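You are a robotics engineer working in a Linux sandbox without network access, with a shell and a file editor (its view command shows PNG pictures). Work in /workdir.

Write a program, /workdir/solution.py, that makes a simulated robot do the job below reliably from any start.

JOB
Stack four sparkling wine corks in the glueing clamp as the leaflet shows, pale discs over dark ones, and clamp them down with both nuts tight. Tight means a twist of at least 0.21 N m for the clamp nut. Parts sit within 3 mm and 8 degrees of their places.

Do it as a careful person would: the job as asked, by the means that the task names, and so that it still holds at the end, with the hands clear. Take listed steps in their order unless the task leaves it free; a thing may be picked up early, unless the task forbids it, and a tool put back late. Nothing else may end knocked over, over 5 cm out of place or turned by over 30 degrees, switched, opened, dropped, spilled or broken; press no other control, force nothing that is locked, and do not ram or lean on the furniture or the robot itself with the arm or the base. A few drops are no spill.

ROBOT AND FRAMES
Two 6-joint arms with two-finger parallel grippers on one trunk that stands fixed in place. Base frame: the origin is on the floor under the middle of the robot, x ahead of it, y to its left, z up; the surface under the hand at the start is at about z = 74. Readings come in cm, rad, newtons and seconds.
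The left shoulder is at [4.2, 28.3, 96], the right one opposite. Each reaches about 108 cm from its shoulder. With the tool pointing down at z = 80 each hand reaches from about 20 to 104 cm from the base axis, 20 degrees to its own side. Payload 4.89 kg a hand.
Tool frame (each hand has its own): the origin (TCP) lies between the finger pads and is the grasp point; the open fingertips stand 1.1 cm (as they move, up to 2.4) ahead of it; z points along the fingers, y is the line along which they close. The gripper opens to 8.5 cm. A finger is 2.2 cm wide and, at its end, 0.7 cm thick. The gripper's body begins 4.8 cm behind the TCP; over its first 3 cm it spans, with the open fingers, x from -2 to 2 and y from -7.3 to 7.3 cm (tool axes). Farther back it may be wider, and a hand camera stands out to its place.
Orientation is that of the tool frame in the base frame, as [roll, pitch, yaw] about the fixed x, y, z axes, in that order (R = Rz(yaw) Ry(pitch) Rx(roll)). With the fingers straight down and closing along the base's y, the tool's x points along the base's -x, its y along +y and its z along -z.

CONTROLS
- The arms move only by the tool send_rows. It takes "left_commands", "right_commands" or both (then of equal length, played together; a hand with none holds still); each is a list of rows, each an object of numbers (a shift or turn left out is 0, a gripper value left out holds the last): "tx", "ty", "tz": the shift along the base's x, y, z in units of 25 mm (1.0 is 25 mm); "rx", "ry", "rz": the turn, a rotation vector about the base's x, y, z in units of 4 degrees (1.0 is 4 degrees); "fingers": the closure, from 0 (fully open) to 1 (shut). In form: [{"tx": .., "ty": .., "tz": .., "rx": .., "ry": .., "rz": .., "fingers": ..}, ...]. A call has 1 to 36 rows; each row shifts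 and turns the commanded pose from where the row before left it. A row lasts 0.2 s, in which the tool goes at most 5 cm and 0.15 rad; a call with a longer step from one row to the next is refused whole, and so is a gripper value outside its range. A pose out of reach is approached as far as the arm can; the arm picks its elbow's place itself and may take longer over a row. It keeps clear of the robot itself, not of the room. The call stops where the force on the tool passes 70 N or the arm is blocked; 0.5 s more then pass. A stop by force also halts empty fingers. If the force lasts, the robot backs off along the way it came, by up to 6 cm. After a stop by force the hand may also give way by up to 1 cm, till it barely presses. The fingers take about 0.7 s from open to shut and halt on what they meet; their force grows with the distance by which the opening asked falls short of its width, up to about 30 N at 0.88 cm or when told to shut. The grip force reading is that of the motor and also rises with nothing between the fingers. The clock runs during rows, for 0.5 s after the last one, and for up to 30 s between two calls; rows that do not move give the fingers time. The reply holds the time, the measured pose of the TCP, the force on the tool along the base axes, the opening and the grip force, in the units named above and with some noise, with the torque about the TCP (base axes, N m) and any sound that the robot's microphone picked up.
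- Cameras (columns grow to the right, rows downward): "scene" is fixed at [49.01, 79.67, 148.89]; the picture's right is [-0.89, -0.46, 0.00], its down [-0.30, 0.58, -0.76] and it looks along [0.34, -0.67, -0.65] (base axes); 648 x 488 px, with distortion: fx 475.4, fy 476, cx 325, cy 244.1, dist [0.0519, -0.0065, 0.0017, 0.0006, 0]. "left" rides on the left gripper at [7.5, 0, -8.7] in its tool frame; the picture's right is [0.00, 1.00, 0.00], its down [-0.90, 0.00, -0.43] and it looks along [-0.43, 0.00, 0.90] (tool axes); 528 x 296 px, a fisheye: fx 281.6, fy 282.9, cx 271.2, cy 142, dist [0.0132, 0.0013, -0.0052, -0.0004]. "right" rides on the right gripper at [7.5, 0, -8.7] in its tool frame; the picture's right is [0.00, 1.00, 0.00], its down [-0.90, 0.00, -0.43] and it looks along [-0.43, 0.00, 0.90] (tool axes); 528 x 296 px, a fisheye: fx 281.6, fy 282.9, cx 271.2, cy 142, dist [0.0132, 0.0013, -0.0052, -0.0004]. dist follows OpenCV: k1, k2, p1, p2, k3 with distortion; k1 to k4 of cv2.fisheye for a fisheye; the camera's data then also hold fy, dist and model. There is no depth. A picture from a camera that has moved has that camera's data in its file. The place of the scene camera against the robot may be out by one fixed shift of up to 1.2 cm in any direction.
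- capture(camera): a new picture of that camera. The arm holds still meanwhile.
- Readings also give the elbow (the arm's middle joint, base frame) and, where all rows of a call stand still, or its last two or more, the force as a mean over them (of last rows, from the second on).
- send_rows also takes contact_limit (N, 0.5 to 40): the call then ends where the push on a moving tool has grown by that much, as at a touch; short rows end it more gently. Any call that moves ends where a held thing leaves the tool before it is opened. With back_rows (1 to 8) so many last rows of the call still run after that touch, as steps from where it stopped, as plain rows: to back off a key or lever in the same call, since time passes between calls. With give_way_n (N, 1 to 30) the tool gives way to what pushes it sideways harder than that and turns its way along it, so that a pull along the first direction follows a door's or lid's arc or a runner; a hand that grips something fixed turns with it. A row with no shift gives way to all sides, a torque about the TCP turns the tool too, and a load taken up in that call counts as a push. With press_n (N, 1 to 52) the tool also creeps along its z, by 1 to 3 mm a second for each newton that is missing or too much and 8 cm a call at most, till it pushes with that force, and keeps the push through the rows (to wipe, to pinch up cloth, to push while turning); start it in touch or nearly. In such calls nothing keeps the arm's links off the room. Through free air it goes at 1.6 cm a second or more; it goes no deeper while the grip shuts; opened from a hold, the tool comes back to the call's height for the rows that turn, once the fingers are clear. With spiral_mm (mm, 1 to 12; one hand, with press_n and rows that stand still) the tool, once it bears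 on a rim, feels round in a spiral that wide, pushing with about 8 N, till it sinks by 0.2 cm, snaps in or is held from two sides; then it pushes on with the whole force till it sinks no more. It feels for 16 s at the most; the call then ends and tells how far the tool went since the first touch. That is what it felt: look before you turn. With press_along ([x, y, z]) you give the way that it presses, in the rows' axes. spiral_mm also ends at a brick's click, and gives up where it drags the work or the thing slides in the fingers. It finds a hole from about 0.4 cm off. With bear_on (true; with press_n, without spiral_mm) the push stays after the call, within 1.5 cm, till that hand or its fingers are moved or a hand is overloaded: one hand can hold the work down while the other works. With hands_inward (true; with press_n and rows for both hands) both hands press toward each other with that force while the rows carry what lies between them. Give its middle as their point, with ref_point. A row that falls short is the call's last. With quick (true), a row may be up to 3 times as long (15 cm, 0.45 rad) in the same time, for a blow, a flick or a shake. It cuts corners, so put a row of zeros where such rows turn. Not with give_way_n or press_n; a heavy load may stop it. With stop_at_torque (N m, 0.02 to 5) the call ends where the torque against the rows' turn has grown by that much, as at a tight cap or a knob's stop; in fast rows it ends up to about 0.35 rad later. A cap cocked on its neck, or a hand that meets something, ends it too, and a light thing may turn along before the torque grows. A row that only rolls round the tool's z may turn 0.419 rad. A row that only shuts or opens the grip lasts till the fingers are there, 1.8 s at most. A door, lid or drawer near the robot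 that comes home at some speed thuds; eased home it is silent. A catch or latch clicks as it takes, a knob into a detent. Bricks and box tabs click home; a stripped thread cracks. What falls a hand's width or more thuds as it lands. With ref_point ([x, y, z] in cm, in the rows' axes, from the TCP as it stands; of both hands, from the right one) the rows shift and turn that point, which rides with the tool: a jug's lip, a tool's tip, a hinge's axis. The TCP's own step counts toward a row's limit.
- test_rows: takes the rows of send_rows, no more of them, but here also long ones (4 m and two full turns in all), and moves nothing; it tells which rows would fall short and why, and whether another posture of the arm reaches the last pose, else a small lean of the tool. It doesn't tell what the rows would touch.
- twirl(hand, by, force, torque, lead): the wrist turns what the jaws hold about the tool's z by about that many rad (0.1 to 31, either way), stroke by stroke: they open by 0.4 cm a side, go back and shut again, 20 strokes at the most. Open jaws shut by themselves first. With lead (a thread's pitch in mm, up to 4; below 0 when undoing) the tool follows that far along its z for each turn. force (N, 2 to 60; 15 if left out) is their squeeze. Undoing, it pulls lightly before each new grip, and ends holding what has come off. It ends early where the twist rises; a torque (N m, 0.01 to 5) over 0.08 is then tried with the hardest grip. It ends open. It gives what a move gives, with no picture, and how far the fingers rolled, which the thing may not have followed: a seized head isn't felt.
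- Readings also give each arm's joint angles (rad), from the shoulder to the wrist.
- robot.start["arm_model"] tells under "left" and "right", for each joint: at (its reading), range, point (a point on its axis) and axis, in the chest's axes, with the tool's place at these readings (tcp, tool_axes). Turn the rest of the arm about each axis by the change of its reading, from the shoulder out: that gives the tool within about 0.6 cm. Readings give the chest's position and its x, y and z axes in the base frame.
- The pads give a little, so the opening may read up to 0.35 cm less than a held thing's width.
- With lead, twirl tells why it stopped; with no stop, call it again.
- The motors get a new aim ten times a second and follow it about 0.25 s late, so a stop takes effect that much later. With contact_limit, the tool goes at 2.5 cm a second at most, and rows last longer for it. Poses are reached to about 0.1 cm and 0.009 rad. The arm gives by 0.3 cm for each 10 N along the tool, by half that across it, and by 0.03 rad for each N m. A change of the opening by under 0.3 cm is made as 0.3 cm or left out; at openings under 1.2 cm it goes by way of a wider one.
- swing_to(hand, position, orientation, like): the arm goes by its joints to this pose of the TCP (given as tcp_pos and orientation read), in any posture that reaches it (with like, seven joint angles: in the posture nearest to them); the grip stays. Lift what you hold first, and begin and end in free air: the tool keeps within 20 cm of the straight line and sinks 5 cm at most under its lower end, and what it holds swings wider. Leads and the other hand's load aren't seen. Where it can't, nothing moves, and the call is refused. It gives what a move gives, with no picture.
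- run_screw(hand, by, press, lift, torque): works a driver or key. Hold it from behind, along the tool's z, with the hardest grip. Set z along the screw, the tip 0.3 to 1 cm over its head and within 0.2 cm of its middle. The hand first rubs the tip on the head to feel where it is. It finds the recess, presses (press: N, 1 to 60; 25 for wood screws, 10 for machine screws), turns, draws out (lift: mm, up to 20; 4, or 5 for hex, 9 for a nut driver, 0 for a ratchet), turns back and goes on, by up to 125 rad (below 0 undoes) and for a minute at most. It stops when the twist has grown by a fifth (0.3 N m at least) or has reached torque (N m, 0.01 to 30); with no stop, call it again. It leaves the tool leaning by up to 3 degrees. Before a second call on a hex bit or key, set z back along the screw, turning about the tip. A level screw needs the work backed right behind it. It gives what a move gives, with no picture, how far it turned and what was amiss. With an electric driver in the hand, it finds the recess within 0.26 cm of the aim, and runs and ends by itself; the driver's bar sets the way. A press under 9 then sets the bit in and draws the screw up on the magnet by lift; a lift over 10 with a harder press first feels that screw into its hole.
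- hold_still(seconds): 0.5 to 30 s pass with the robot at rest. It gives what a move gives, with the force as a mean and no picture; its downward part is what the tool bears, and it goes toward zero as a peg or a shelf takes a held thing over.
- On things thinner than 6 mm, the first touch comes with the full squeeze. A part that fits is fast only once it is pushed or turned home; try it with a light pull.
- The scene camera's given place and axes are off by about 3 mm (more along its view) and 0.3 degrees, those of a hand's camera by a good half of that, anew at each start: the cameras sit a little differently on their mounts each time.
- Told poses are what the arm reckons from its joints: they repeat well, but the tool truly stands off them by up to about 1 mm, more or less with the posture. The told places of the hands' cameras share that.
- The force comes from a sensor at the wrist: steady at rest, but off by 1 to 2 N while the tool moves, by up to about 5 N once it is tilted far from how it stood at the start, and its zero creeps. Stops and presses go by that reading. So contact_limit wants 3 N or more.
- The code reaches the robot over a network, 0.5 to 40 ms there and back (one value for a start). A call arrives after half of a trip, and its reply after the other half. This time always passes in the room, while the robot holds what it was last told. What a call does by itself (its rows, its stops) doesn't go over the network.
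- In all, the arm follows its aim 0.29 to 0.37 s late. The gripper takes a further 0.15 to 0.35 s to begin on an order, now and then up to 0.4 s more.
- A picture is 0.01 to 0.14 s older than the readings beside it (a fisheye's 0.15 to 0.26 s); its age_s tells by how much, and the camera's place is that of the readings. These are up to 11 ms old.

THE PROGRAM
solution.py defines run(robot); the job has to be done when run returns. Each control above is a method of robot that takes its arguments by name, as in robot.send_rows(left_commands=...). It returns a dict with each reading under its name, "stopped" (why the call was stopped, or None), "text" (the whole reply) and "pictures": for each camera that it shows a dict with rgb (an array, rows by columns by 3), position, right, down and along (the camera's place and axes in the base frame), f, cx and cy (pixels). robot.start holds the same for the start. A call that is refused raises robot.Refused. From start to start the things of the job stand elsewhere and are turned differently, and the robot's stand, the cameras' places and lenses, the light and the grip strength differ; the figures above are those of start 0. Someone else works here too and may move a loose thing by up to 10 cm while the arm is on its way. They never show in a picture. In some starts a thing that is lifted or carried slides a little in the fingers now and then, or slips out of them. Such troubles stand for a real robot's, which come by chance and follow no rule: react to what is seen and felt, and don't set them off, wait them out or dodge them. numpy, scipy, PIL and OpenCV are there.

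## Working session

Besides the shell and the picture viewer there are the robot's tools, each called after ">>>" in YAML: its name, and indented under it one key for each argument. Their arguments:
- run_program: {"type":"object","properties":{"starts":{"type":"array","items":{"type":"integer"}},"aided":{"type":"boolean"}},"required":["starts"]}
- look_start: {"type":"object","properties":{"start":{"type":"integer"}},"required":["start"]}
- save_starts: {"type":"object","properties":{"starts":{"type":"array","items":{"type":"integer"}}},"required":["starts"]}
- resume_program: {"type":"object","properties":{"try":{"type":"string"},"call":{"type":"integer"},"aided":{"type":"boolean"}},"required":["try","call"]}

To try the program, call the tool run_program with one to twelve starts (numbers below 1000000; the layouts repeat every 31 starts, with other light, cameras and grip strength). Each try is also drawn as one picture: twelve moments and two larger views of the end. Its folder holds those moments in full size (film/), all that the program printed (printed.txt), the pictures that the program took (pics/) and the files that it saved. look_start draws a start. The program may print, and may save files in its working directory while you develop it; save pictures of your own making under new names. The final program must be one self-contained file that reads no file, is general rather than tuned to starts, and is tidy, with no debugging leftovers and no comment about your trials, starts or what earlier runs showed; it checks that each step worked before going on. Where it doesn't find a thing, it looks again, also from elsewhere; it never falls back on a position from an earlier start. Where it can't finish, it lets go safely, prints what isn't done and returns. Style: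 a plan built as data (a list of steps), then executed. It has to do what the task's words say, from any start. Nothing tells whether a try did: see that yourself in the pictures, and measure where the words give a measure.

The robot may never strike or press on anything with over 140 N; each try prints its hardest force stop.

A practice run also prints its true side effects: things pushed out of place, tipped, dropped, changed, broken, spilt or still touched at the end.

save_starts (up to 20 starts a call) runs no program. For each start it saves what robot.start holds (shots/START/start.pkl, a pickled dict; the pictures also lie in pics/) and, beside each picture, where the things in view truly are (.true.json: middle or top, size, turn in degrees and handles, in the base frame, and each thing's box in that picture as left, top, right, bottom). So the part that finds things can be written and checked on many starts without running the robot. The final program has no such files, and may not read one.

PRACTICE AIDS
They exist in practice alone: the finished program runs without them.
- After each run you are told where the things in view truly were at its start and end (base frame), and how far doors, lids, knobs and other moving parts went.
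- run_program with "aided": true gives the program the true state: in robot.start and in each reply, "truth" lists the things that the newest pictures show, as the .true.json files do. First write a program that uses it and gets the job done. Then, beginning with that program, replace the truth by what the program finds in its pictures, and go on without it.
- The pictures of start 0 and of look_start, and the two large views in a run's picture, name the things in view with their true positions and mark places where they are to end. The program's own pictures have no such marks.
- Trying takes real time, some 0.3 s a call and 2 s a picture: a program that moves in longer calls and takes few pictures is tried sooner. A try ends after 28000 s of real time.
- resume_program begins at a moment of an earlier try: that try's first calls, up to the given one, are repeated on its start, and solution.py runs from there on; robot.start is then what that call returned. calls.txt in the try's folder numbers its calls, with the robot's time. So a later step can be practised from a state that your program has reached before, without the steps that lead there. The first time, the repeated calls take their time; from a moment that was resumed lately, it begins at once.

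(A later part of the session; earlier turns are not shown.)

```bash
cd /workdir && cat src/e_survey.py
```

```text
# ---------------------------------------------------------------- the table from above

CELL = 0.25
CORNER = np.array([52.0, -62.0])
GRID = CORNER + CELL * np.stack(np.meshgrid(np.arange(273), np.arange(545), indexing="ij"), -1)
FAR_ROWS = slice(-24, None)
TALL = TABLE + 60.0
LEAFLET_SLOPE = 4.0
COUNT = {"body": 4, "dark disc": 4, "pale disc": 4, "pad": 4, "nut": 2}

# For each kind's upper face, the bounds of its warmth, its greenness and the one less the other.
TINT_BOUNDS = {"body": ((0.06, 0.4), (-0.08, 0.09), (0.05, 0.4)),
               "dark disc": ((0.11, 0.4), (-0.1, 0.03), (0.2, 0.5)),
               "pale disc": ((0.01, 0.22), (-0.02, 0.07), (-0.02, 0.15)),
               "pad": ((-0.08, 0.14), (-0.1, 0.03), (-0.08, 0.22)),
               "nut": ((0.08, 0.7), (0.05, 0.3), (0.0, 0.5))}


def cells(xy):
    """The indices of the grid's cells nearest to these points."""
    index = np.rint((np.asarray(xy)[..., :2] - CORNER) / CELL).astype(int)
    return np.clip(index[..., 0], 0, GRID.shape[0] - 1), np.clip(index[..., 1], 0, GRID.shape[1] - 1)


def round_kernel(radius):
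    return (np.linalg.norm(square(radius, CELL), axis=-1) <= radius + 1e-6).astype(np.uint8)


def chart(views, heights):
    """The colours of the grid's cells at these heights, from the views that show them best."""
    points = at_height(GRID, heights)
    total, weight = 0.0, 0.0
    for view in views:
        colour, clear = view.colours(points)
        share = clear * view.detail(points) ** 2 * (1.05 - ramp(colour.max(-1), 235.0, 254.0))
        total, weight = total + colour * share[..., None], weight + share
    return ((total + 1.0) / (weight + 0.01)[..., None]).astype(np.float32)


def slab_likeness(colours):
    """How much each cell of a chart looks like each of the slabs, and like the bare table."""
    warmth, green, _ = tints(colours)
    blue = warmth < -0.04
    green -= np.median(green[blue])
    bare = ramp(warmth / np.median(warmth[blue]), 0.2, 0.5) * (1.0 - ramp(green, 0.04, 0.08))
    return {"base": ramp(green, 0.03, 0.08) * (1.0 - ramp(warmth, 0.14, 0.22)),
            "bar": ramp(warmth, 0.0, 0.08) * (1.0 - ramp(green, 0.1, 0.16)),
            "cork tray": ramp(warmth, 0.1, 0.2) * ramp(green, 0.06, 0.12),
            "disc tray": (1.0 - bare) * (1.0 - ramp(green, 0.02, 0.06))}, bare


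def match_slab(kind, likeness, bare):
    """The slab that covers the most of its colour and has the most bare table round it."""
    patch = square(17.0, 2 * CELL)
    best = (-1.0, None)
    for yaw in range(0, 180, 4):
        outside = Slab(kind, np.zeros(2), yaw).outside(patch)
        score = sum(cv2.filter2D(np.float32(image[::2, ::2]), -1, np.float32(mask / mask.sum()),
                                 borderType=cv2.BORDER_CONSTANT)
                    for image, mask in ((likeness, outside < 0), (bare, np.abs(outside - 1.0) < 0.7))) - 1.0
        place = np.unravel_index(score.argmax(), score.shape)
        best = max(best, (score[place], Slab(kind, GRID[::2, ::2][place], yaw)), key=lambda pair: pair[0])
    return best[1] if best[0] > 0.35 else None


def tint_match(views, part):
    """How well the colour of the part's upper face suits its kind, from 0 to 1.

    Glints only make it paler, so the view that shows it warmest counts.
    """
    face = part.on_axis(RIMS[part.kind][0][1]) + 0.95 * part.spokes(16)
    face = face if part.tilt < 60 else part.middle + at_height(circle(0.4, 16), 0.0)
    warmth, green, _ = max(tuple(np.median(tints(view.colours(face)[0]), axis=1)) for view in views)
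    bounded = zip((warmth, green, warmth - green), TINT_BOUNDS[part.kind])
    return max(1.0 - sum(max(low - value, value - high, 0.0) for value, (low, high) in bounded) / 0.08, 0.0)


def best_views(views, point, count):
    """The views that show the surroundings of this point best."""
    clear = [view for view in views if view.colours(point + at_height(circle(1.6, 8), 0.0))[1].mean() > 0.7]
    return sorted(clear, key=lambda view: -view.detail(point))[:count]


def at_home(part):
    """Whether the part stands on what its kind is laid out on."""
    return part.foot == (PEDESTAL_TOP if "disc" in part.kind else CORK_TRAY_FLOOR if part.kind == "body" else TABLE)


def features(colour):
    warmth, green, bright = tints(colour)
    return np.dstack([warmth, green, 0.25 * np.log(bright + 1.0)]).astype(np.float32)


def peaks(strength, least):
    """The cells where the strength has a peak, the highest first."""
    found = (strength > least) & (strength == cv2.dilate(strength, round_kernel(1.5)))
    return GRID[found][np.argsort(-strength[found])]


def rings(colours):
    """The cells of a chart round which an edge runs at a part's radius, the clearest first."""
    slopes = np.stack([cv2.Sobel(np.sqrt(colours + 10.0), cv2.CV_32F, i, 1 - i, scale=1 / 8) for i in (0, 1)], -1)
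    total = 0.0
    for out in circle(1.0, 16):
        across, along = (np.linalg.norm(slopes @ np.float32(way), axis=-1) for way in (out, out[::-1] * [1, -1]))
        strength = np.maximum(across - along, 0.0)
        total = total + ndimage.shift(strength / (strength + 0.15), -RADIUS / CELL * out, order=1)
    return peaks(total / 16, 0.3)


def changes(earlier_views, views):
    """The cells where a patch of a part's size differs from how it looked earlier from the same places."""
    points, total, weight = at_height(GRID, TABLE + 1.8), np.zeros(GRID.shape[:2]), 1e-3
    for earlier, view in zip(earlier_views, views):
        earlier.mount(view.mount_error)
        (before, was_clear), (now, clear) = earlier.colours(points), view.colours(points)
        before, now, clear = features(before), features(now), clear & was_clear
        now -= np.median((now - before)[clear], axis=0)
        beyond = now - np.clip(now, cv2.erode(before, None), cv2.dilate(before, None))
        share = clear * view.detail(points) ** 2
        total, weight = total + share * np.linalg.norm(beyond, axis=-1), weight + share
    return peaks(cv2.GaussianBlur(np.float32(total / weight), (0, 0), 0.9 / CELL), 0.012)


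class Bench:
    """What is known of the table and the things on it."""

    def __init__(self):
        self.slabs = {}
        self.parts = []
        self.likely = []
        self.doubted = []
        self.last_complete = [], []
        self.stacks = [[] for _ in CAGES]
        self.bar_on = False
        self.nuts_on = []
        self.rim = np.array([[60.0, -50.0], [98.0, 66.0]])
        self.fixed = np.where((GRID[..., 0] > 98.0) | (GRID[..., 1] < -50.0), TALL, STUD_TOP)

    @property
    def base(self):
        return self.slabs["base"]

    def wanted(self, kind):
        """How many parts of this kind are not in the clamp yet."""
        return COUNT[kind] - (len(self.nuts_on) if kind == "nut" else sum(kind in stack for stack in self.stacks))

    def mounted(self):
        """The things that are in the clamp."""
        things = [seated(self.base, kind, along) for along, stack in zip(CAGES, self.stacks) for kind in stack]
        return things + [seated(self.base, "bar", 0.0)] * self.bar_on

    def comb_places(self):
        """The places along the clamp, and the heights, above which nothing wide should sit."""
        tops = [SEAT[stack[-1]] + RIMS[stack[-1]][0][1] if stack else SEAT["body"] for stack in self.stacks]
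        over = SEAT["nut"] if self.bar_on else max(PIN_TOP - 0.4, *tops)
        return ([(along, over) for along in np.linspace(CAGES[0], CAGES[-1], 7)]
                + [(along, top) for along, top in zip(CAGES, tops) if top < PIN_TOP - 0.5])

    def pedestals(self):
        if "disc tray" not in self.slabs:
            return np.zeros((0, 2))
        return self.slabs["disc tray"].point(np.repeat(CAGES, 2), np.tile([-3.2, 3.2], 4))

    def floor(self, kind, xy):
        """The height that a part of this kind stands on at these points."""
        floor = np.full(np.shape(xy)[:-1], TABLE)
        for slab in self.slabs.values():
            if slab.foot == TABLE:
                floor[slab.outside(xy) < -0.5] = CORK_TRAY_FLOOR if slab.kind == "cork tray" else slab.top
        for pedestal in self.pedestals() if "disc" in kind else ():
            floor[np.linalg.norm(xy - pedestal, axis=-1) < 1.3] = PEDESTAL_TOP
        return floor

    def survey(self, views):
        """Finds the table's edges and the things on it in these views; parts only where they are expected."""
        likeness, bare = slab_likeness(chart(views, TABLE + 0.8))
        found = {kind: match_slab(kind, likeness[kind], bare) for kind in SLAB_SIZE}
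        if self.bar_on:
            likeness = slab_likeness(chart(views, SEAT["nut"]))[0]["bar"]
            bar = match_slab("bar", likeness, 1.0 - likeness)
            found.update(bar=None, base=bar and replace(bar, kind="base"))
        known, self.slabs = self.slabs, {}
        for slab in filter(None, found.values()):
            slab.yaw += 180 * round((known.get(slab.kind, slab).yaw - slab.yaw) / 180)
            self.add(fit(best_views(views, at_height(slab.xy, TABLE), 3), slab, (6, 3, 2))[0])
        self.find_fixtures(bare > 0.5)
        self.likely = [pair for kind in filter(self.wanted, COUNT) for pair in self.candidates(views, kind)]
        trusted = self.knows if known else at_home
        self.parts = self.share_out([(sureness, part) for sureness, part in self.likely if trusted(part)])
        if not self.missing():
            self.last_complete = views, [part.xy for part in self.parts]

    def find_fixtures(self, bare):
        """The table's edges, the rack beyond its right one and the tall things at its back."""
        for slab in self.slabs.values():
            bare = bare | (slab.outside(GRID) < 1.0)
        within = [np.flatnonzero(bare[part].mean(axis) > 0.6)[[0, -1]]
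                  for part, axis in ((np.s_[:, 80:-80], 1), (np.s_[60:160], 0))]
        self.rim = CORNER + CELL * np.array(within).T
        on_table = ((GRID > self.rim[0] + 1.0) & (GRID < [np.inf, self.rim[1, 1] - 1.0])).all(-1)
        covered = cv2.morphologyEx(np.uint8(~bare & on_table), cv2.MORPH_CLOSE, round_kernel(0.75))
        bulky = cv2.morphologyEx(covered, cv2.MORPH_OPEN, round_kernel(2.5))
        labels = ndimage.label(bulky)[0]
        tall = np.isin(labels, labels[FAR_ROWS]) & (labels > 0)
        depth = CELL * np.maximum.accumulate(cv2.dilate(np.uint8(tall), round_kernel(0.5)), axis=0).cumsum(0)
        self.fixed = np.where(GRID[..., 1] < self.rim[0, 1] - 0.5, TALL, TABLE + LEAFLET_SLOPE * depth)

    def may_lie(self, xy):
        """Whether a loose part could be at this point."""
        in_cage = "base" in self.slabs and min(distance(xy, cage) for cage in self.base.point(CAGES)) < 2.5
        on_table = self.rim[0, 0] < xy[0] and xy[1] < self.rim[1, 1] and self.fixed[cells(xy)] == TABLE
        return on_table and not in_cage

    def knows(self, part):
        return any(known.kind == part.kind and not known.tilt and distance(known.xy, part.xy) < 1.0
                   for known in self.parts)

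    def candidates(self, views, kind):
        """All that looks like an upright part of this kind, each with how sure that is."""
        floor = self.floor(kind, GRID)
        for xy in itertools.islice(filter(self.may_lie, rings(chart(views, floor + RIMS[kind][0][1]))), 60):
            part = Part(kind, at_height(xy, floor[cells(xy)]))
            near = best_views(views, part.p, 3)
            if near and tint_match(near, part):
                part, sureness = search(near, part, 1.25)
                sureness *= tint_match(near, part)
                if sureness > 0.4 and self.may_lie(part.xy):
                    yield sureness, part

    def share_out(self, found):
        """Gives each part that is not in the clamp a place of its own, with the greatest merit in all."""
        places = []
        for merit, part in sorted(found, key=lambda pair: -pair[0]):
            same = next((place for place in places if distance(part.xy, place[0][1].xy) < 2.5), None)
            places.append([(merit, part)]) if same is None else same.append((merit, part))
        offers = [[next((pair for pair in place if pair[1].kind == kind), (0.0, None)) for place in places]
                  for kind in COUNT for _ in range(self.wanted(kind))]
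        merits = np.array([[merit for merit, _ in row] for row in offers], ndmin=2)
        chosen = zip(*optimize.linear_sum_assignment(merits, maximize=True))
        return [offers[row][column][1] for row, column in chosen if merits[row, column]]

    def rest_poses(self, xy):
        """The ways in which a missing part can lie about here."""
        for kind in filter(COUNT.get, self.missing()):
            for floor in np.unique(self.floor(kind, xy + square(1.5, 0.5))):
                for tilt in (0,) if floor == PEDESTAL_TOP else (0, *REST_TILTS[kind]):
                    yaws = range(0, 180, 15) if tilt == 90 else range(0, 360, 20 if tilt > 90 else 30)
                    yield from (Part(kind, at_height(xy, floor), tilt, yaw) for yaw in (yaws if tilt % 180 else (0,)))

    def doubts(self, part):
        """How often the hand has come in vain for a part that was thought to lie so."""
        return sum(distance(other.xy, part.xy) < 1.5 and other.tilt == part.tilt for other in self.doubted)

    def identify(self, views, xy):
        """The missing part, lying about here, that suits the views best, and how sure that is."""
        def rated(part, within, step):
            part, sureness = search(views, part, within, step)
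            return part, sureness * tint_match(views, part) * self.has_room(part)

        def merit(pair):
            return pair[1] + 0.03 * (not pair[0].tilt) - 0.08 * self.doubts(pair[0])

        rough = sorted((rated(part, 1.5, 0.3) for part in self.rest_poses(xy)), key=merit)[-8:]
        return max((rated(fit(views, part, (4, 2))[0], 0.125, 0.125) for part, _ in rough), key=merit)

    def is_free(self, xy):
        return self.may_lie(xy) and all(distance(xy, part.xy) > 1.5 for part in self.parts)

    def has_room(self, part):
        """Whether the part can lie so, for all the known things."""
        least = 0.0 if part.foot == PEDESTAL_TOP else 0.8 if "disc" in part.kind else 1.8
        return (self.is_free(part.xy) and all(distance(xy, part.xy) >= least for xy in self.pedestals())
                and (part.foot > TABLE or all(slab.outside(part.xy) > -0.3 for slab in self.slabs.values())))

    def suspects(self, views):
        """What may be a missing part, the likeliest first.

        It is where one was, or where none showed earlier; if the earlier views may have misled, anywhere.
        """
        earlier_views, places = self.last_complete
        if self.doubted or not earlier_views:
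            places = places + [part.xy for _, part in self.likely if part.kind in self.missing()]
        found = []
        changed = [xy for xy in changes(earlier_views, views) if all(distance(xy, place) > 1.0 for place in places)]
        for xy in filter(self.is_free, places + changed):
            near, earlier = (best_views(some, at_height(xy, TABLE + 1.0), 3) for some in (views, earlier_views))
            if near:
                part, sureness = self.identify(near, xy)
                fresh = any(distance(part.xy, place) < 3.0 for place in places)
                if sureness > max(0.3, 0.0 if fresh else search(earlier, part, 0.25)[1] + 0.08):
                    found.append((sureness - 0.1 * self.doubts(part), part))
        return [part for _, part in sorted(found, key=lambda pair: -pair[0])]

    def admit(self, part):
        if part.kind in self.missing() and self.has_room(part):
            self.add(part)

    def loose(self, kind):
        return [thing for thing in (*self.parts, *self.slabs.values()) if thing.kind == kind]

    def missing(self):
        """The kinds of which too few have been found."""
        needed = {**dict.fromkeys(SLAB_SIZE, 1), "bar": int(not self.bar_on)}
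        needed.update({kind: self.wanted(kind) for kind in COUNT})
        return [kind for kind, count in needed.items() if len(self.loose(kind)) < count]

    def add(self, thing):
        if thing.kind in SLAB_SIZE:
            self.slabs[thing.kind] = thing
        else:
            self.parts.append(thing)

    def remove(self, thing):
        self.slabs.pop(thing.kind, None)
        self.parts = [part for part in self.parts if part is not thing]

    def installed(self, kind, along):
        if kind == "bar":
            self.bar_on = True
        elif kind == "nut":
            self.nuts_on.append(along)
        else:
            self.stacks[CAGES.index(along)].append(kind)
```

```bash
cd /workdir && cat src/g_hand.py src/h_plan.py
```

```text
# ---------------------------------------------------------------- moving the hands

MOST_ROWS = 36
ROW_SHIFT = 2.5
ROW_TURN = 4.0
STILL = {"tx": 0.0}


class Hand:
    """An arm with its gripper and camera. Both hands share the newest readings."""

    def __init__(self, robot, side, readings):
        self.robot, self.side, self.readings = robot, side, readings
        self.arm = Arm(np.add(robot.start["arm_model"][side]["point"][0], robot.start["chest position"]))
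        self.mount_error = np.zeros(6)
        self.base = None
        self.held = None
        self.load = []
        self.offset = 0.0
        self.origin = None

    def reading(self, name):
        return np.array(self.readings[f"{self.side}_{name}"], float)

    @property
    def width(self):
        return float(self.reading("grip_width"))

    @property
    def axes(self):
        return Rotation.from_euler("xyz", self.reading("orientation")).as_matrix()

    @property
    def pose(self):
        axes = self.axes
        yaw = bearing(axes[:, 1]) - 90
        lean = bearing([-axes[2, 2], axes[:2, 2] @ heading(yaw)])
        return self.arm.unwound(Pose(self.reading("tcp_pos"), yaw, lean))

    def shape(self, opening=None):
        """Points on the hand and its load, in the tool frame."""
        points = hand_points(round(min(self.width, FULL_OPENING) if opening is None else opening, 1))
        return np.concatenate([points, *self.load])

    def rows(self, way):
        """The rows that lead through these poses, from where the hand is."""
        rows, p, axes = [], self.reading("tcp_pos"), self.axes
        for pose in way:
            turn = Rotation.from_matrix(pose.axes @ axes.T).as_rotvec(degrees=True)
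            values = [*(pose.p - p) / ROW_SHIFT, *turn / ROW_TURN]
            rows.append(dict(zip(("tx", "ty", "tz", "rx", "ry", "rz"), map(float, values))))
            p, axes = pose.p, pose.axes
        return rows

    def call(self, control, **arguments):
        """Calls a control of the robot and tells why it stopped, if it did."""
        self.readings.update(getattr(self.robot, control)(**arguments))
        stopped = self.readings["stopped"]
        if stopped and "left the tool" in stopped:
            self.held, self.load = None, []
            raise Trouble("the part slipped out of the fingers")
        return stopped

    def send(self, rows, **options):
        for first in range(0, len(rows), MOST_ROWS):
            stopped = self.call("send_rows", **{f"{self.side}_commands": rows[first:first + MOST_ROWS]}, **options)
            if stopped:
                return stopped
        return None

    def move(self, *corners, opening=None):
        """Goes through these poses, pausing at each, and comes to rest in the last."""
        for ahead in (corners, corners[-1:]):
            way = [self.pose]
            for corner in ahead:
                way += way[-1].way_to(self.arm.unwound(corner), 4.0)
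                way.append(way[-1])
            rows = self.rows(way[1:]) + [STILL]
            if opening is not None:
                rows[0]["fingers"] = 1.0 - opening / FULL_OPENING
            stopped = self.send(rows)
            off = np.linalg.norm(self.pose.p - way[-1].p)
            if stopped or not 0.4 < off < 2.0:
                break
        if stopped or off > 0.6:
            raise Trouble(f"the {self.side} hand did not arrive: {stopped or 'it fell short'}")

    def travel(self, goal, relief, opening=None):
        shape = np.concatenate([self.shape(), self.shape(opening)])
        self.move(*self.arm.route(self.pose, goal, relief, shape), opening=opening)

    def lift(self, height):
        """Goes up till the fingertips and the load are above this height, straight as far as the arm reaches."""
        pose = self.pose
        goal = pose.shifted(z=height - (pose.p + self.shape() @ pose.axes.T)[:, 2].min())
        if goal.p[2] > pose.p[2]:
            self.send(self.rows(pose.way_to(goal, 4.0)))
            self.move(self.arm.drawn_in(goal, 0.5))

    def feel(self, goal, straight):
        """Comes down to the pose, the last so much straight, till it meets something; tells how far short."""
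        goal = self.arm.unwound(goal)
        corner = goal.at(min(goal.p[2] + straight, self.pose.p[2]))
        self.send(self.rows(self.pose.way_to(corner, 0.5) + corner.way_to(goal, 0.4)), contact_limit=6.0)
        return float(np.linalg.norm(self.pose.p - goal.p))

    def work_in(self, goal):
        """Feels round for the opening and presses on gently; tells how far the hand stays above the pose."""
        self.send([STILL] * 3, press_n=8.0, press_along=[0.0, 0.0, -1.0], spiral_mm=3.5)
        return self.pose.p[2] - goal.p[2]

    def touch(self, pose, within, force=3.0):
        """Comes down slowly past the pose till it pushes so hard; tells how far above the pose that was."""
        above = pose.shifted(z=within)
        self.move(above)
        self.send(self.rows(above.way_to(pose.shifted(z=-within), 0.08)), contact_limit=force)
        excess = self.pose.p[2] - pose.p[2]
        self.move(above)
        return excess

    def grip(self, width):
        self.send([{"fingers": float(np.clip(1.0 - width / FULL_OPENING, 0.0, 1.0))}])

    def hold(self, thing, pick):
        """Shuts the fingers on the thing, for which this pose was aimed at."""
        self.grip(0.0)
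        if abs(self.width - grip_width(thing)) > (0.4 if thing.tilt else 0.16):
            raise Trouble(f"the fingers did not shut on the {thing.kind}")
        self.carry(thing)
        self.offset = (pick.p - self.pose.p)[:2] @ heading(pick.yaw)

    def carry(self, thing):
        self.held, self.load = thing, [(thing.body() - self.pose.p) @ self.pose.axes]

    def release(self, opening=None):
        self.grip(opening or self.width + GRIP_PLAY)
        self.held, self.load = None, []

    def back_out(self):
        self.release(GAUGE_OPENING)
        self.lift(STUD_TOP + MOUTH_GAP)

    def rise(self, by):
        self.move(self.pose.shifted(z=by))

    def look(self, past=()):
        """A view from the hand's camera, which leaves out the hand itself and these things."""
        picture = self.robot.capture(camera=self.side)["pictures"][self.side]
        pose = self.pose
        outlines = [box_points([box], 1.5) for box in hand_boxes(min(self.width, FULL_OPENING)) if box[2][1] > -8.0]
        own = [pose.p + points @ pose.axes.T for points in outlines + self.load]
        return View(picture, own + [thing.body() for thing in past], self.mount_error)


def slide(hands, slab, goal):
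    """The hands take the slab that they hold along the table."""
    count = 2 + math.ceil(max(distance(slab.point(along), goal.point(along)) for along in STUDS) / 0.8)
    commands = {}
    for hand in hands:
        pose = hand.pose
        spot = slab.local(pose.p[:2])
        way = [Pose(at_height(step.point(*spot), pose.p[2]), pose.yaw + step.yaw - slab.yaw, pose.lean)
               for step in slab.way_to(goal, min(count, MOST_ROWS))]
        commands[f"{hand.side}_commands"] = hand.rows(way)
    hands[0].call("send_rows", **commands)

# ---------------------------------------------------------------- planning grasps

LEANS = (0, 10, -10, 20, -20, 27, -27, 34, -34, 41, -41, 47)
RIGHTING_LEANS = (-56, -45, -30, -15, 0, 15, 30, 45)
ALL_YAWS = tuple(range(0, 360, 10))
LOOK_RISE = 6.0
STUD_WIDTH = 0.8
STUD_RISE = 7.5
NUT_RISE = 2.5
RELAY_COST = 100.0

# Rolls and heights from which a camera looks at one part, to learn how it sits on its mount.
CALIBRATION_LOOKS = ((-120, 8.0), (0, 8.0), (120, 8.0), (60, 15.0))


@dataclass(eq=False)
class Site:
    """A thing where it is to be taken or left: from how high, at which yaws, and what is no obstacle then."""
    thing: object
    rise: float
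    yaws: tuple
    without: tuple
    floor: float = -np.inf

    def pose(self, yaw, lean):
        """The grasp here with the yaw that is nearest to this one."""
        if self.yaws is not ALL_YAWS:
            yaw += min((wrap(suited - yaw) for suited in self.yaws), key=abs)
        return grasp(self.thing, yaw, lean, self.floor)


def table_site(thing):
    yaws = (thing.yaw, thing.yaw + 180) if thing.has_yaw else ALL_YAWS
    floor = TABLE + SLAB_SIZE["disc tray"][2] if thing.foot == PEDESTAL_TOP else thing.foot
    return Site(thing, LOOK_RISE, yaws, (thing,), floor)


def clamp_site(base, kind, along):
    """The fingers close across the base, so that they pass between the pins."""
    thing = seated(base, kind, along)
    mouth = STUD_TOP if kind in ("bar", "nut") else PIN_TOP
    yaws = ALL_YAWS if kind == "nut" else (base.yaw, base.yaw + 180)
    return Site(thing, mouth + MOUTH_GAP - thing.foot, yaws, (along,))


def stud_pinch(base, along, yaw, lean):
    """Low enough not to tip the base, and high enough for the stud's end to clear the palm."""
    return pinch(at_height(base.point(along), STUD_TOP - 5.2), STUD_TOP - 6.6, STUD_WIDTH, yaw, lean)


def nut_pinch(base, along, yaw):
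    return pinch(at_height(base.point(along), STUD_TOP), SEAT["nut"] + 0.25, 2 * RADIUS, yaw, 0.0)


def gauge_pinch(base, along, height, yaw, lean):
    """The lower corners of the fingertips come down to this height, on either side of this place."""
    middle = at_height(base.point(along) + 0.7 * np.sign(lean) * heading(yaw), height + 1.1 * heading(abs(lean))[1])
    return pinch(middle, height, 2 * RADIUS, yaw, lean)


def slide_cost(change):
    return math.hypot(*change[:2]) + 0.15 * abs(change[2])


@dataclass(eq=False)
class StudHold:
    hand: Hand
    along: float
    pose: Pose


@dataclass(eq=False)
class Transfer:
    hand: Hand
    source: Site
    pick: Pose
    target: Site
    place: Pose
    cost: float


class Planner:
    """Finds hands and poses for the bench as it is now. After setbacks it varies its choices."""

    def __init__(self, bench, hands, setbacks=0, margin=MARGINS[0]):
        self.bench, self.hands = bench, hands
        self.relief = lru_cache(None)(lambda *without: Relief(bench, without, margin))
        self.grasps = lru_cache(None)(self.find_grasps)
        self.whim = partial(np.random.default_rng(setbacks).uniform, 0.0, 8.0 * setbacks)

    def clear(self, hand, pose, rise, width, relief):
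        """Whether the open hand can come down to this pose from so high."""
        shape = hand_points(width + GRIP_PLAY)
        return all(hand.arm.room(pose.shifted(z=z), relief, shape) >= 0 for z in (rise, 0.0))

    def find_grasps(self, hand, site, lean):
        poses = (hand.arm.unwound(site.pose(yaw, lean)) for yaw in site.yaws)
        width = grip_width(site.thing)
        return [pose for pose in poses if self.clear(hand, pose, site.rise, width, self.relief(*site.without))]

    def strains(self, hand, site, lean):
        """The grasps at this site, each with a cost for being near the arm's limits."""
        return [(pose, 5.0 * max(1.5 - hand.arm.slack(pose.shifted(z=site.rise)), 0.0)
                 + max(abs(hand.arm.roll(pose)) - 120, 0) / 8 + self.whim()) for pose in self.grasps(hand, site, lean)]

    def direct(self, source, target, leans=LEANS):
        """The best way to take the thing straight to the target. It stays level, as the lean is kept."""
        found = []
        for lean, hand in itertools.product(leans, self.hands):
            if found and abs(lean) > min(transfer.cost for transfer in found):
                break
            places, cost = self.strains(hand, target, lean), abs(lean) + self.whim()
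            picks = self.strains(hand, source, lean) if places else ()
            for (pick, first), (place, second) in itertools.product(picks, places):
                strain = first + second + abs(pick.yaw - place.yaw) / 30
                found.append(Transfer(hand, source, pick, target, place, cost + strain))
        return min(found, key=lambda transfer: transfer.cost, default=None)

    def free_sites(self, thing, goal, keep_off=()):
        """Sites for the thing with room all round, those on the way to the goal first."""
        relief = Relief(self.bench, (thing,))
        for slab in keep_off:
            relief.add_slab(slab)
        if "disc" in thing.kind and not thing.tilt:
            for xy in sorted(self.bench.pedestals(), key=lambda xy: distance(xy, goal)):
                if all(distance(xy, part.xy) > 3.5 for part in self.bench.parts):
                    yield table_site(Part(thing.kind, at_height(xy, PEDESTAL_TOP)))
        taken = grown(relief.heights, 5.0 if thing.tilt else 2.5) > TABLE
        grid, (near, far) = GRID[::10, ::10][~taken[::10, ::10]], self.bench.rim
        for xy in sorted(grid, key=lambda xy: distance(xy, thing.xy) / 2 + distance(xy, goal)):
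            spots = ([replace(thing, xy=xy, yaw=thing.yaw + turn) for turn in range(0, 180, 30)]
                     if thing.kind == "bar" else [replace(thing, p=at_height(xy, TABLE))])
            for spot in spots:
                body = spot.body()[:, :2]
                if not taken[cells(body)].any() and ((body > near + 3.0) & (body < far - 3.0)).all():
                    yield table_site(spot)

    def relay(self, source, goal, onward, keep_off=()):
        """A transfer to a free site from which it can go on; onward tells the cost of that."""
        best = None
        leans = [lean for lean in LEANS if any(self.grasps(hand, source, lean) for hand in self.hands)]
        for site in itertools.islice(self.free_sites(source.thing, goal, keep_off), 120):
            site = replace(site, without=source.without)
            second = onward(site)
            first = second is not None and self.direct(source, site, leans)
            if first:
                first.cost += second + 25.0 * ("disc" in site.thing.kind and site.thing.foot == TABLE)
                best = min(best or first, first, key=lambda transfer: transfer.cost)
                if first.cost < 25.0:
                    break
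        if best is None:
            raise Trouble(f"the {source.thing.kind} is out of reach")
        return best

    def next_transfer(self, things, targets):
        """The next transfer for the first target, with the things shared out among all targets."""
        sources = [table_site(thing) for thing in things]
        offers = [[self.direct(source, target) for source in sources] for target in targets]
        costs = [[(offer.cost if offer else RELAY_COST) + distance(source.thing.xy, target.thing.xy) ** 2 / 500
                  for offer, source in zip(row, sources)] for row, target in zip(offers, targets)]
        chosen = dict(zip(*optimize.linear_sum_assignment(costs))).get(0, np.argmin(costs[0]))

        def onward(site):
            transfer = self.direct(site, targets[0])
            return transfer and transfer.cost

        return offers[0][chosen] or self.relay(sources[chosen], targets[0].thing.xy, onward)

    def landing(self, hand, thing, lean, yaw):
        """A free site where the hand can leave the thing with this lean, and its pose there, near this yaw."""
        goal = hand.arm.shoulder[:2] * [0.0, 0.4] + [80.0, 0.0]
        for site in itertools.islice(self.free_sites(thing, goal), 80):
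            site = site if thing.kind == "bar" else replace(site, yaws=ALL_YAWS)
            places = [(pose, cost + abs(pose.yaw - yaw) / 30) for pose, cost in self.strains(hand, site, lean)]
            if places:
                return site, min(places, key=lambda place: place[1])[0]
        return None

    def righting(self, part):
        """A transfer to a free site, on which the lean changes so that the part comes upright, or nearly."""
        source, options = table_site(part), []
        for hand, lean in itertools.product(self.hands, RIGHTING_LEANS):
            for pick, strain in self.strains(hand, source, lean):
                tilt = math.copysign(part.tilt, heading(pick.yaw - part.yaw)[0])
                for turn in (tilt,) if part.kind == "pad" else (tilt, tilt - math.copysign(180, tilt)):
                    for end in RIGHTING_LEANS:
                        cost = strain + abs(lean + turn - end) + (abs(lean) + abs(end)) / 4
                        options.append((cost, hand, pick, end))
        for _, hand, pick, end in sorted(options, key=lambda option: option[0])[:40]:
            landing = self.landing(hand, part, end, pick.yaw)
            if landing:
                return Transfer(hand, source, pick, *landing, 0.0)
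        raise Trouble(f"the fallen {part.kind} is out of reach")

    def gauge(self, along, height):
        """A hand and a pose in which its fingers can feel across the clamp at this place."""
        for lean, hand, turn in itertools.product(LEANS, self.hands, (0, 180)):
            pose = gauge_pinch(self.bench.base, along, height, self.bench.base.yaw + turn, lean)
            if self.clear(hand, pose, STUD_TOP + MOUTH_GAP - height, GAUGE_OPENING - GRIP_PLAY, self.relief(along)):
                return hand, pose
        raise Trouble("the clamp is out of reach")

    def probe(self, along):
        """A hand and a pose in which its shut fingers come down on the pad of this cage."""
        xy = self.bench.base.point(along)
        for lean, hand in itertools.product((0, 10, 20), self.hands):
            pose = poke(xy, SEAT["bar"], hand.arm.facing(xy), lean)
            if self.clear(hand, pose, STUD_TOP + MOUTH_GAP - SEAT["bar"], 0.0, self.relief(along)):
                return hand, pose
        raise Trouble("the clamp is out of reach")

    def nut_pose(self, base, along):
        """The hand that best reaches this stud from straight above, and its pose there."""
        poses = {hand: nut_pinch(base, along, hand.arm.facing(base.point(along))) for hand in self.hands}
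        hand = max(self.hands, key=lambda hand: hand.arm.slack(poses[hand]))
        return hand, poses[hand]

    def nut_slack(self, base):
        return min(hand.arm.slack(pose.shifted(z=NUT_RISE)) for hand, pose in (self.nut_pose(base, s) for s in STUDS))

    def stud_holds(self, way, cleared):
        """The hands, each with a stud, a yaw and a lean, that can slide the base along this way.

        One hand will do where the base trails behind its stud, if the fingers close along the pull.
        """
        def holds(hand, along):
            for lean, turn in itertools.product((0, 12, 22, 30, 37, 43), (0, 20, -20, 40, -40, 65, -65, 90, -90)):
                yaw = hand.arm.facing(way[0].point(along)) + turn
                poses = [stud_pinch(base, along, yaw + base.yaw - way[0].yaw, lean) for base in (way[0], way[-1])]
                if all(self.clear(hand, pose, STUD_RISE, STUD_WIDTH, relief)
                       for pose, relief in zip(poses, reliefs[along])):
                    yield StudHold(hand, along, poses[0])

        after = copy.copy(self.bench)
        after.slabs = {**after.slabs, "base": way[-1]}
        reliefs = {along: [Relief(bench, (along, *cleared)) for bench in (self.bench, after)] for along in STUDS}
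        pairs = [pair for studs in (STUDS, STUDS[::-1])
                 for pair in itertools.product(*(itertools.islice(holds(*both), 8) for both in zip(self.hands, studs)))]
        for one, other in sorted(pairs, key=lambda pair: pair[0].pose.lean + pair[1].pose.lean):
            relief = Relief(self.bench, (other.along, *cleared)).add_arm(one.hand.arm, one.pose)
            if self.clear(other.hand, other.pose, STUD_RISE, STUD_WIDTH, relief):
                return [one, other]
        for hand, along in itertools.product(self.hands, STUDS):
            trail = way[-1].point(-along) - way[0].point(-along)
            ahead, aside = way[len(way) // 2].local(way[len(way) // 2].xy + trail)
            pull = bearing(way[-1].point(along) - way[0].point(along))
            for hold in holds(hand, along) if ahead * along > 0 and abs(aside) < 0.8 else ():
                if abs(wrap(hold.pose.yaw + 90 - pull, 180)) < 25:
                    return [hold]
        return None

    def base_ways(self):
        """Ways of the base that bring both studs within reach, short ones first, each with what lies in it."""
        base = self.bench.base
        movable = [thing for thing in (*self.bench.parts, *self.bench.loose("bar")) if thing.foot == TABLE]
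        barred = (grown(Relief(self.bench, (base, *movable)).heights, 1.0) > TABLE) & (base.outside(GRID) > 0.4)
        changes = [(*shift, turn) for shift in square(18.0, 1.0).reshape(-1, 2) for turn in range(-24, 25, 4)]
        for change in sorted(changes, key=slide_cost):
            way = base.way_to(base.moved(np.array(change)), 8)
            if self.nut_slack(way[-1]) < 1.5 or way[-1].body()[:, 0].min() < self.bench.rim[0, 0] + 2.0:
                continue
            if not any(barred[cells(slab.body())].any() for slab in way):
                gaps = {thing: [slab.outside(thing.body()[:, :2]).min() for slab in way] for thing in movable}
                blocking = [thing for thing in movable if min(gaps[thing][1:]) < min(1.5, gaps[thing][0] - 0.05)]
                clearing = sum(12.0 if thing.kind == "bar" else 5.0 for thing in blocking)
                yield slide_cost(change) + clearing, way, blocking

    def base_move(self):
        """The best way for the base, what has to be cleared from it, and how the hands hold the studs."""
        for _, way, blocking in sorted(itertools.islice(self.base_ways(), 300), key=lambda option: option[0]):
            holds = self.stud_holds(way, blocking)
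            if holds:
                return way, blocking, holds
        raise Trouble("there is no room to bring the clamp within reach")

    def calibration(self, hand):
        """Poses round a part of cork, which does not glint, and the parts that they show."""
        def near(part):
            return [other for other in corks if distance(other.xy, part.xy) < 9.0]

        corks = [part for part in self.bench.parts if part.kind not in SHINY]
        shape = hand_points(2 * RADIUS + GRIP_PLAY)
        costs = {part: distance(part.xy, hand.arm.shoulder) - 4 * len(near(part)) + 2 * self.whim() for part in corks}
        for part in sorted(corks, key=costs.get):
            poses = [Pose(at_height(part.xy, part.top + rise), hand.arm.facing(part.p) + roll)
                     for roll, rise in CALIBRATION_LOOKS]
            if all(hand.arm.room(pose, self.relief(), shape, True) >= 0.5 for pose in poses):
                return poses, near(part)
        raise Trouble(f"the {hand.side} hand has nothing to look at")

    def close_looks(self, part):
        """The nearer hand, and poses from which it sees the part from several sides."""
        hand = min(self.hands, key=lambda hand: distance(part.xy, hand.arm.shoulder))
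        options = sorted(itertools.product((16, 19, 23, 28), (0, 15, 30, 42), (0, 25, -25, 50, -50)),
                         key=lambda option: 3 * option[0] + option[1] / 2 + abs(option[2]) / 2)
        poses = []
        for yaw in hand.arm.facing(part.p) + np.array([-100, 0, 100]):
            tried = (aimed(part.middle, gap, yaw + turn, lean) for gap, lean, turn in options)
            poses += itertools.islice((pose for pose in tried if pose.p[2] > part.top + 3.0 and hand.arm.room(
                pose, self.relief(), hand_points(FULL_OPENING), True) >= 1.0), 1)
        return hand, poses

    def slab_look(self, hand, slab):
        """A pose from which the hand sees the whole slab, as nearly from its side as may be."""
        middle, shape = at_height(slab.xy, slab.top), hand.shape(None if hand.held else FULL_OPENING)
        options = itertools.product((25, 29, 34, 40), (0, 12, 25, 38), (0, 20, -20, 40, -40), (90, -90))
        for gap, lean, turn, side in sorted(options, key=lambda o: 2 * o[0] + o[1] / 2 + abs(o[2]) / 2):
            pose = hand.arm.unwound(aimed(middle, gap, slab.yaw + side + turn, lean))
            if abs(hand.arm.roll(pose)) < 125 and hand.arm.room(pose, self.relief(), shape, True) >= 0.3:
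                return pose
        raise Trouble(f"the {hand.side} hand cannot get a look at the {slab.kind}")
```

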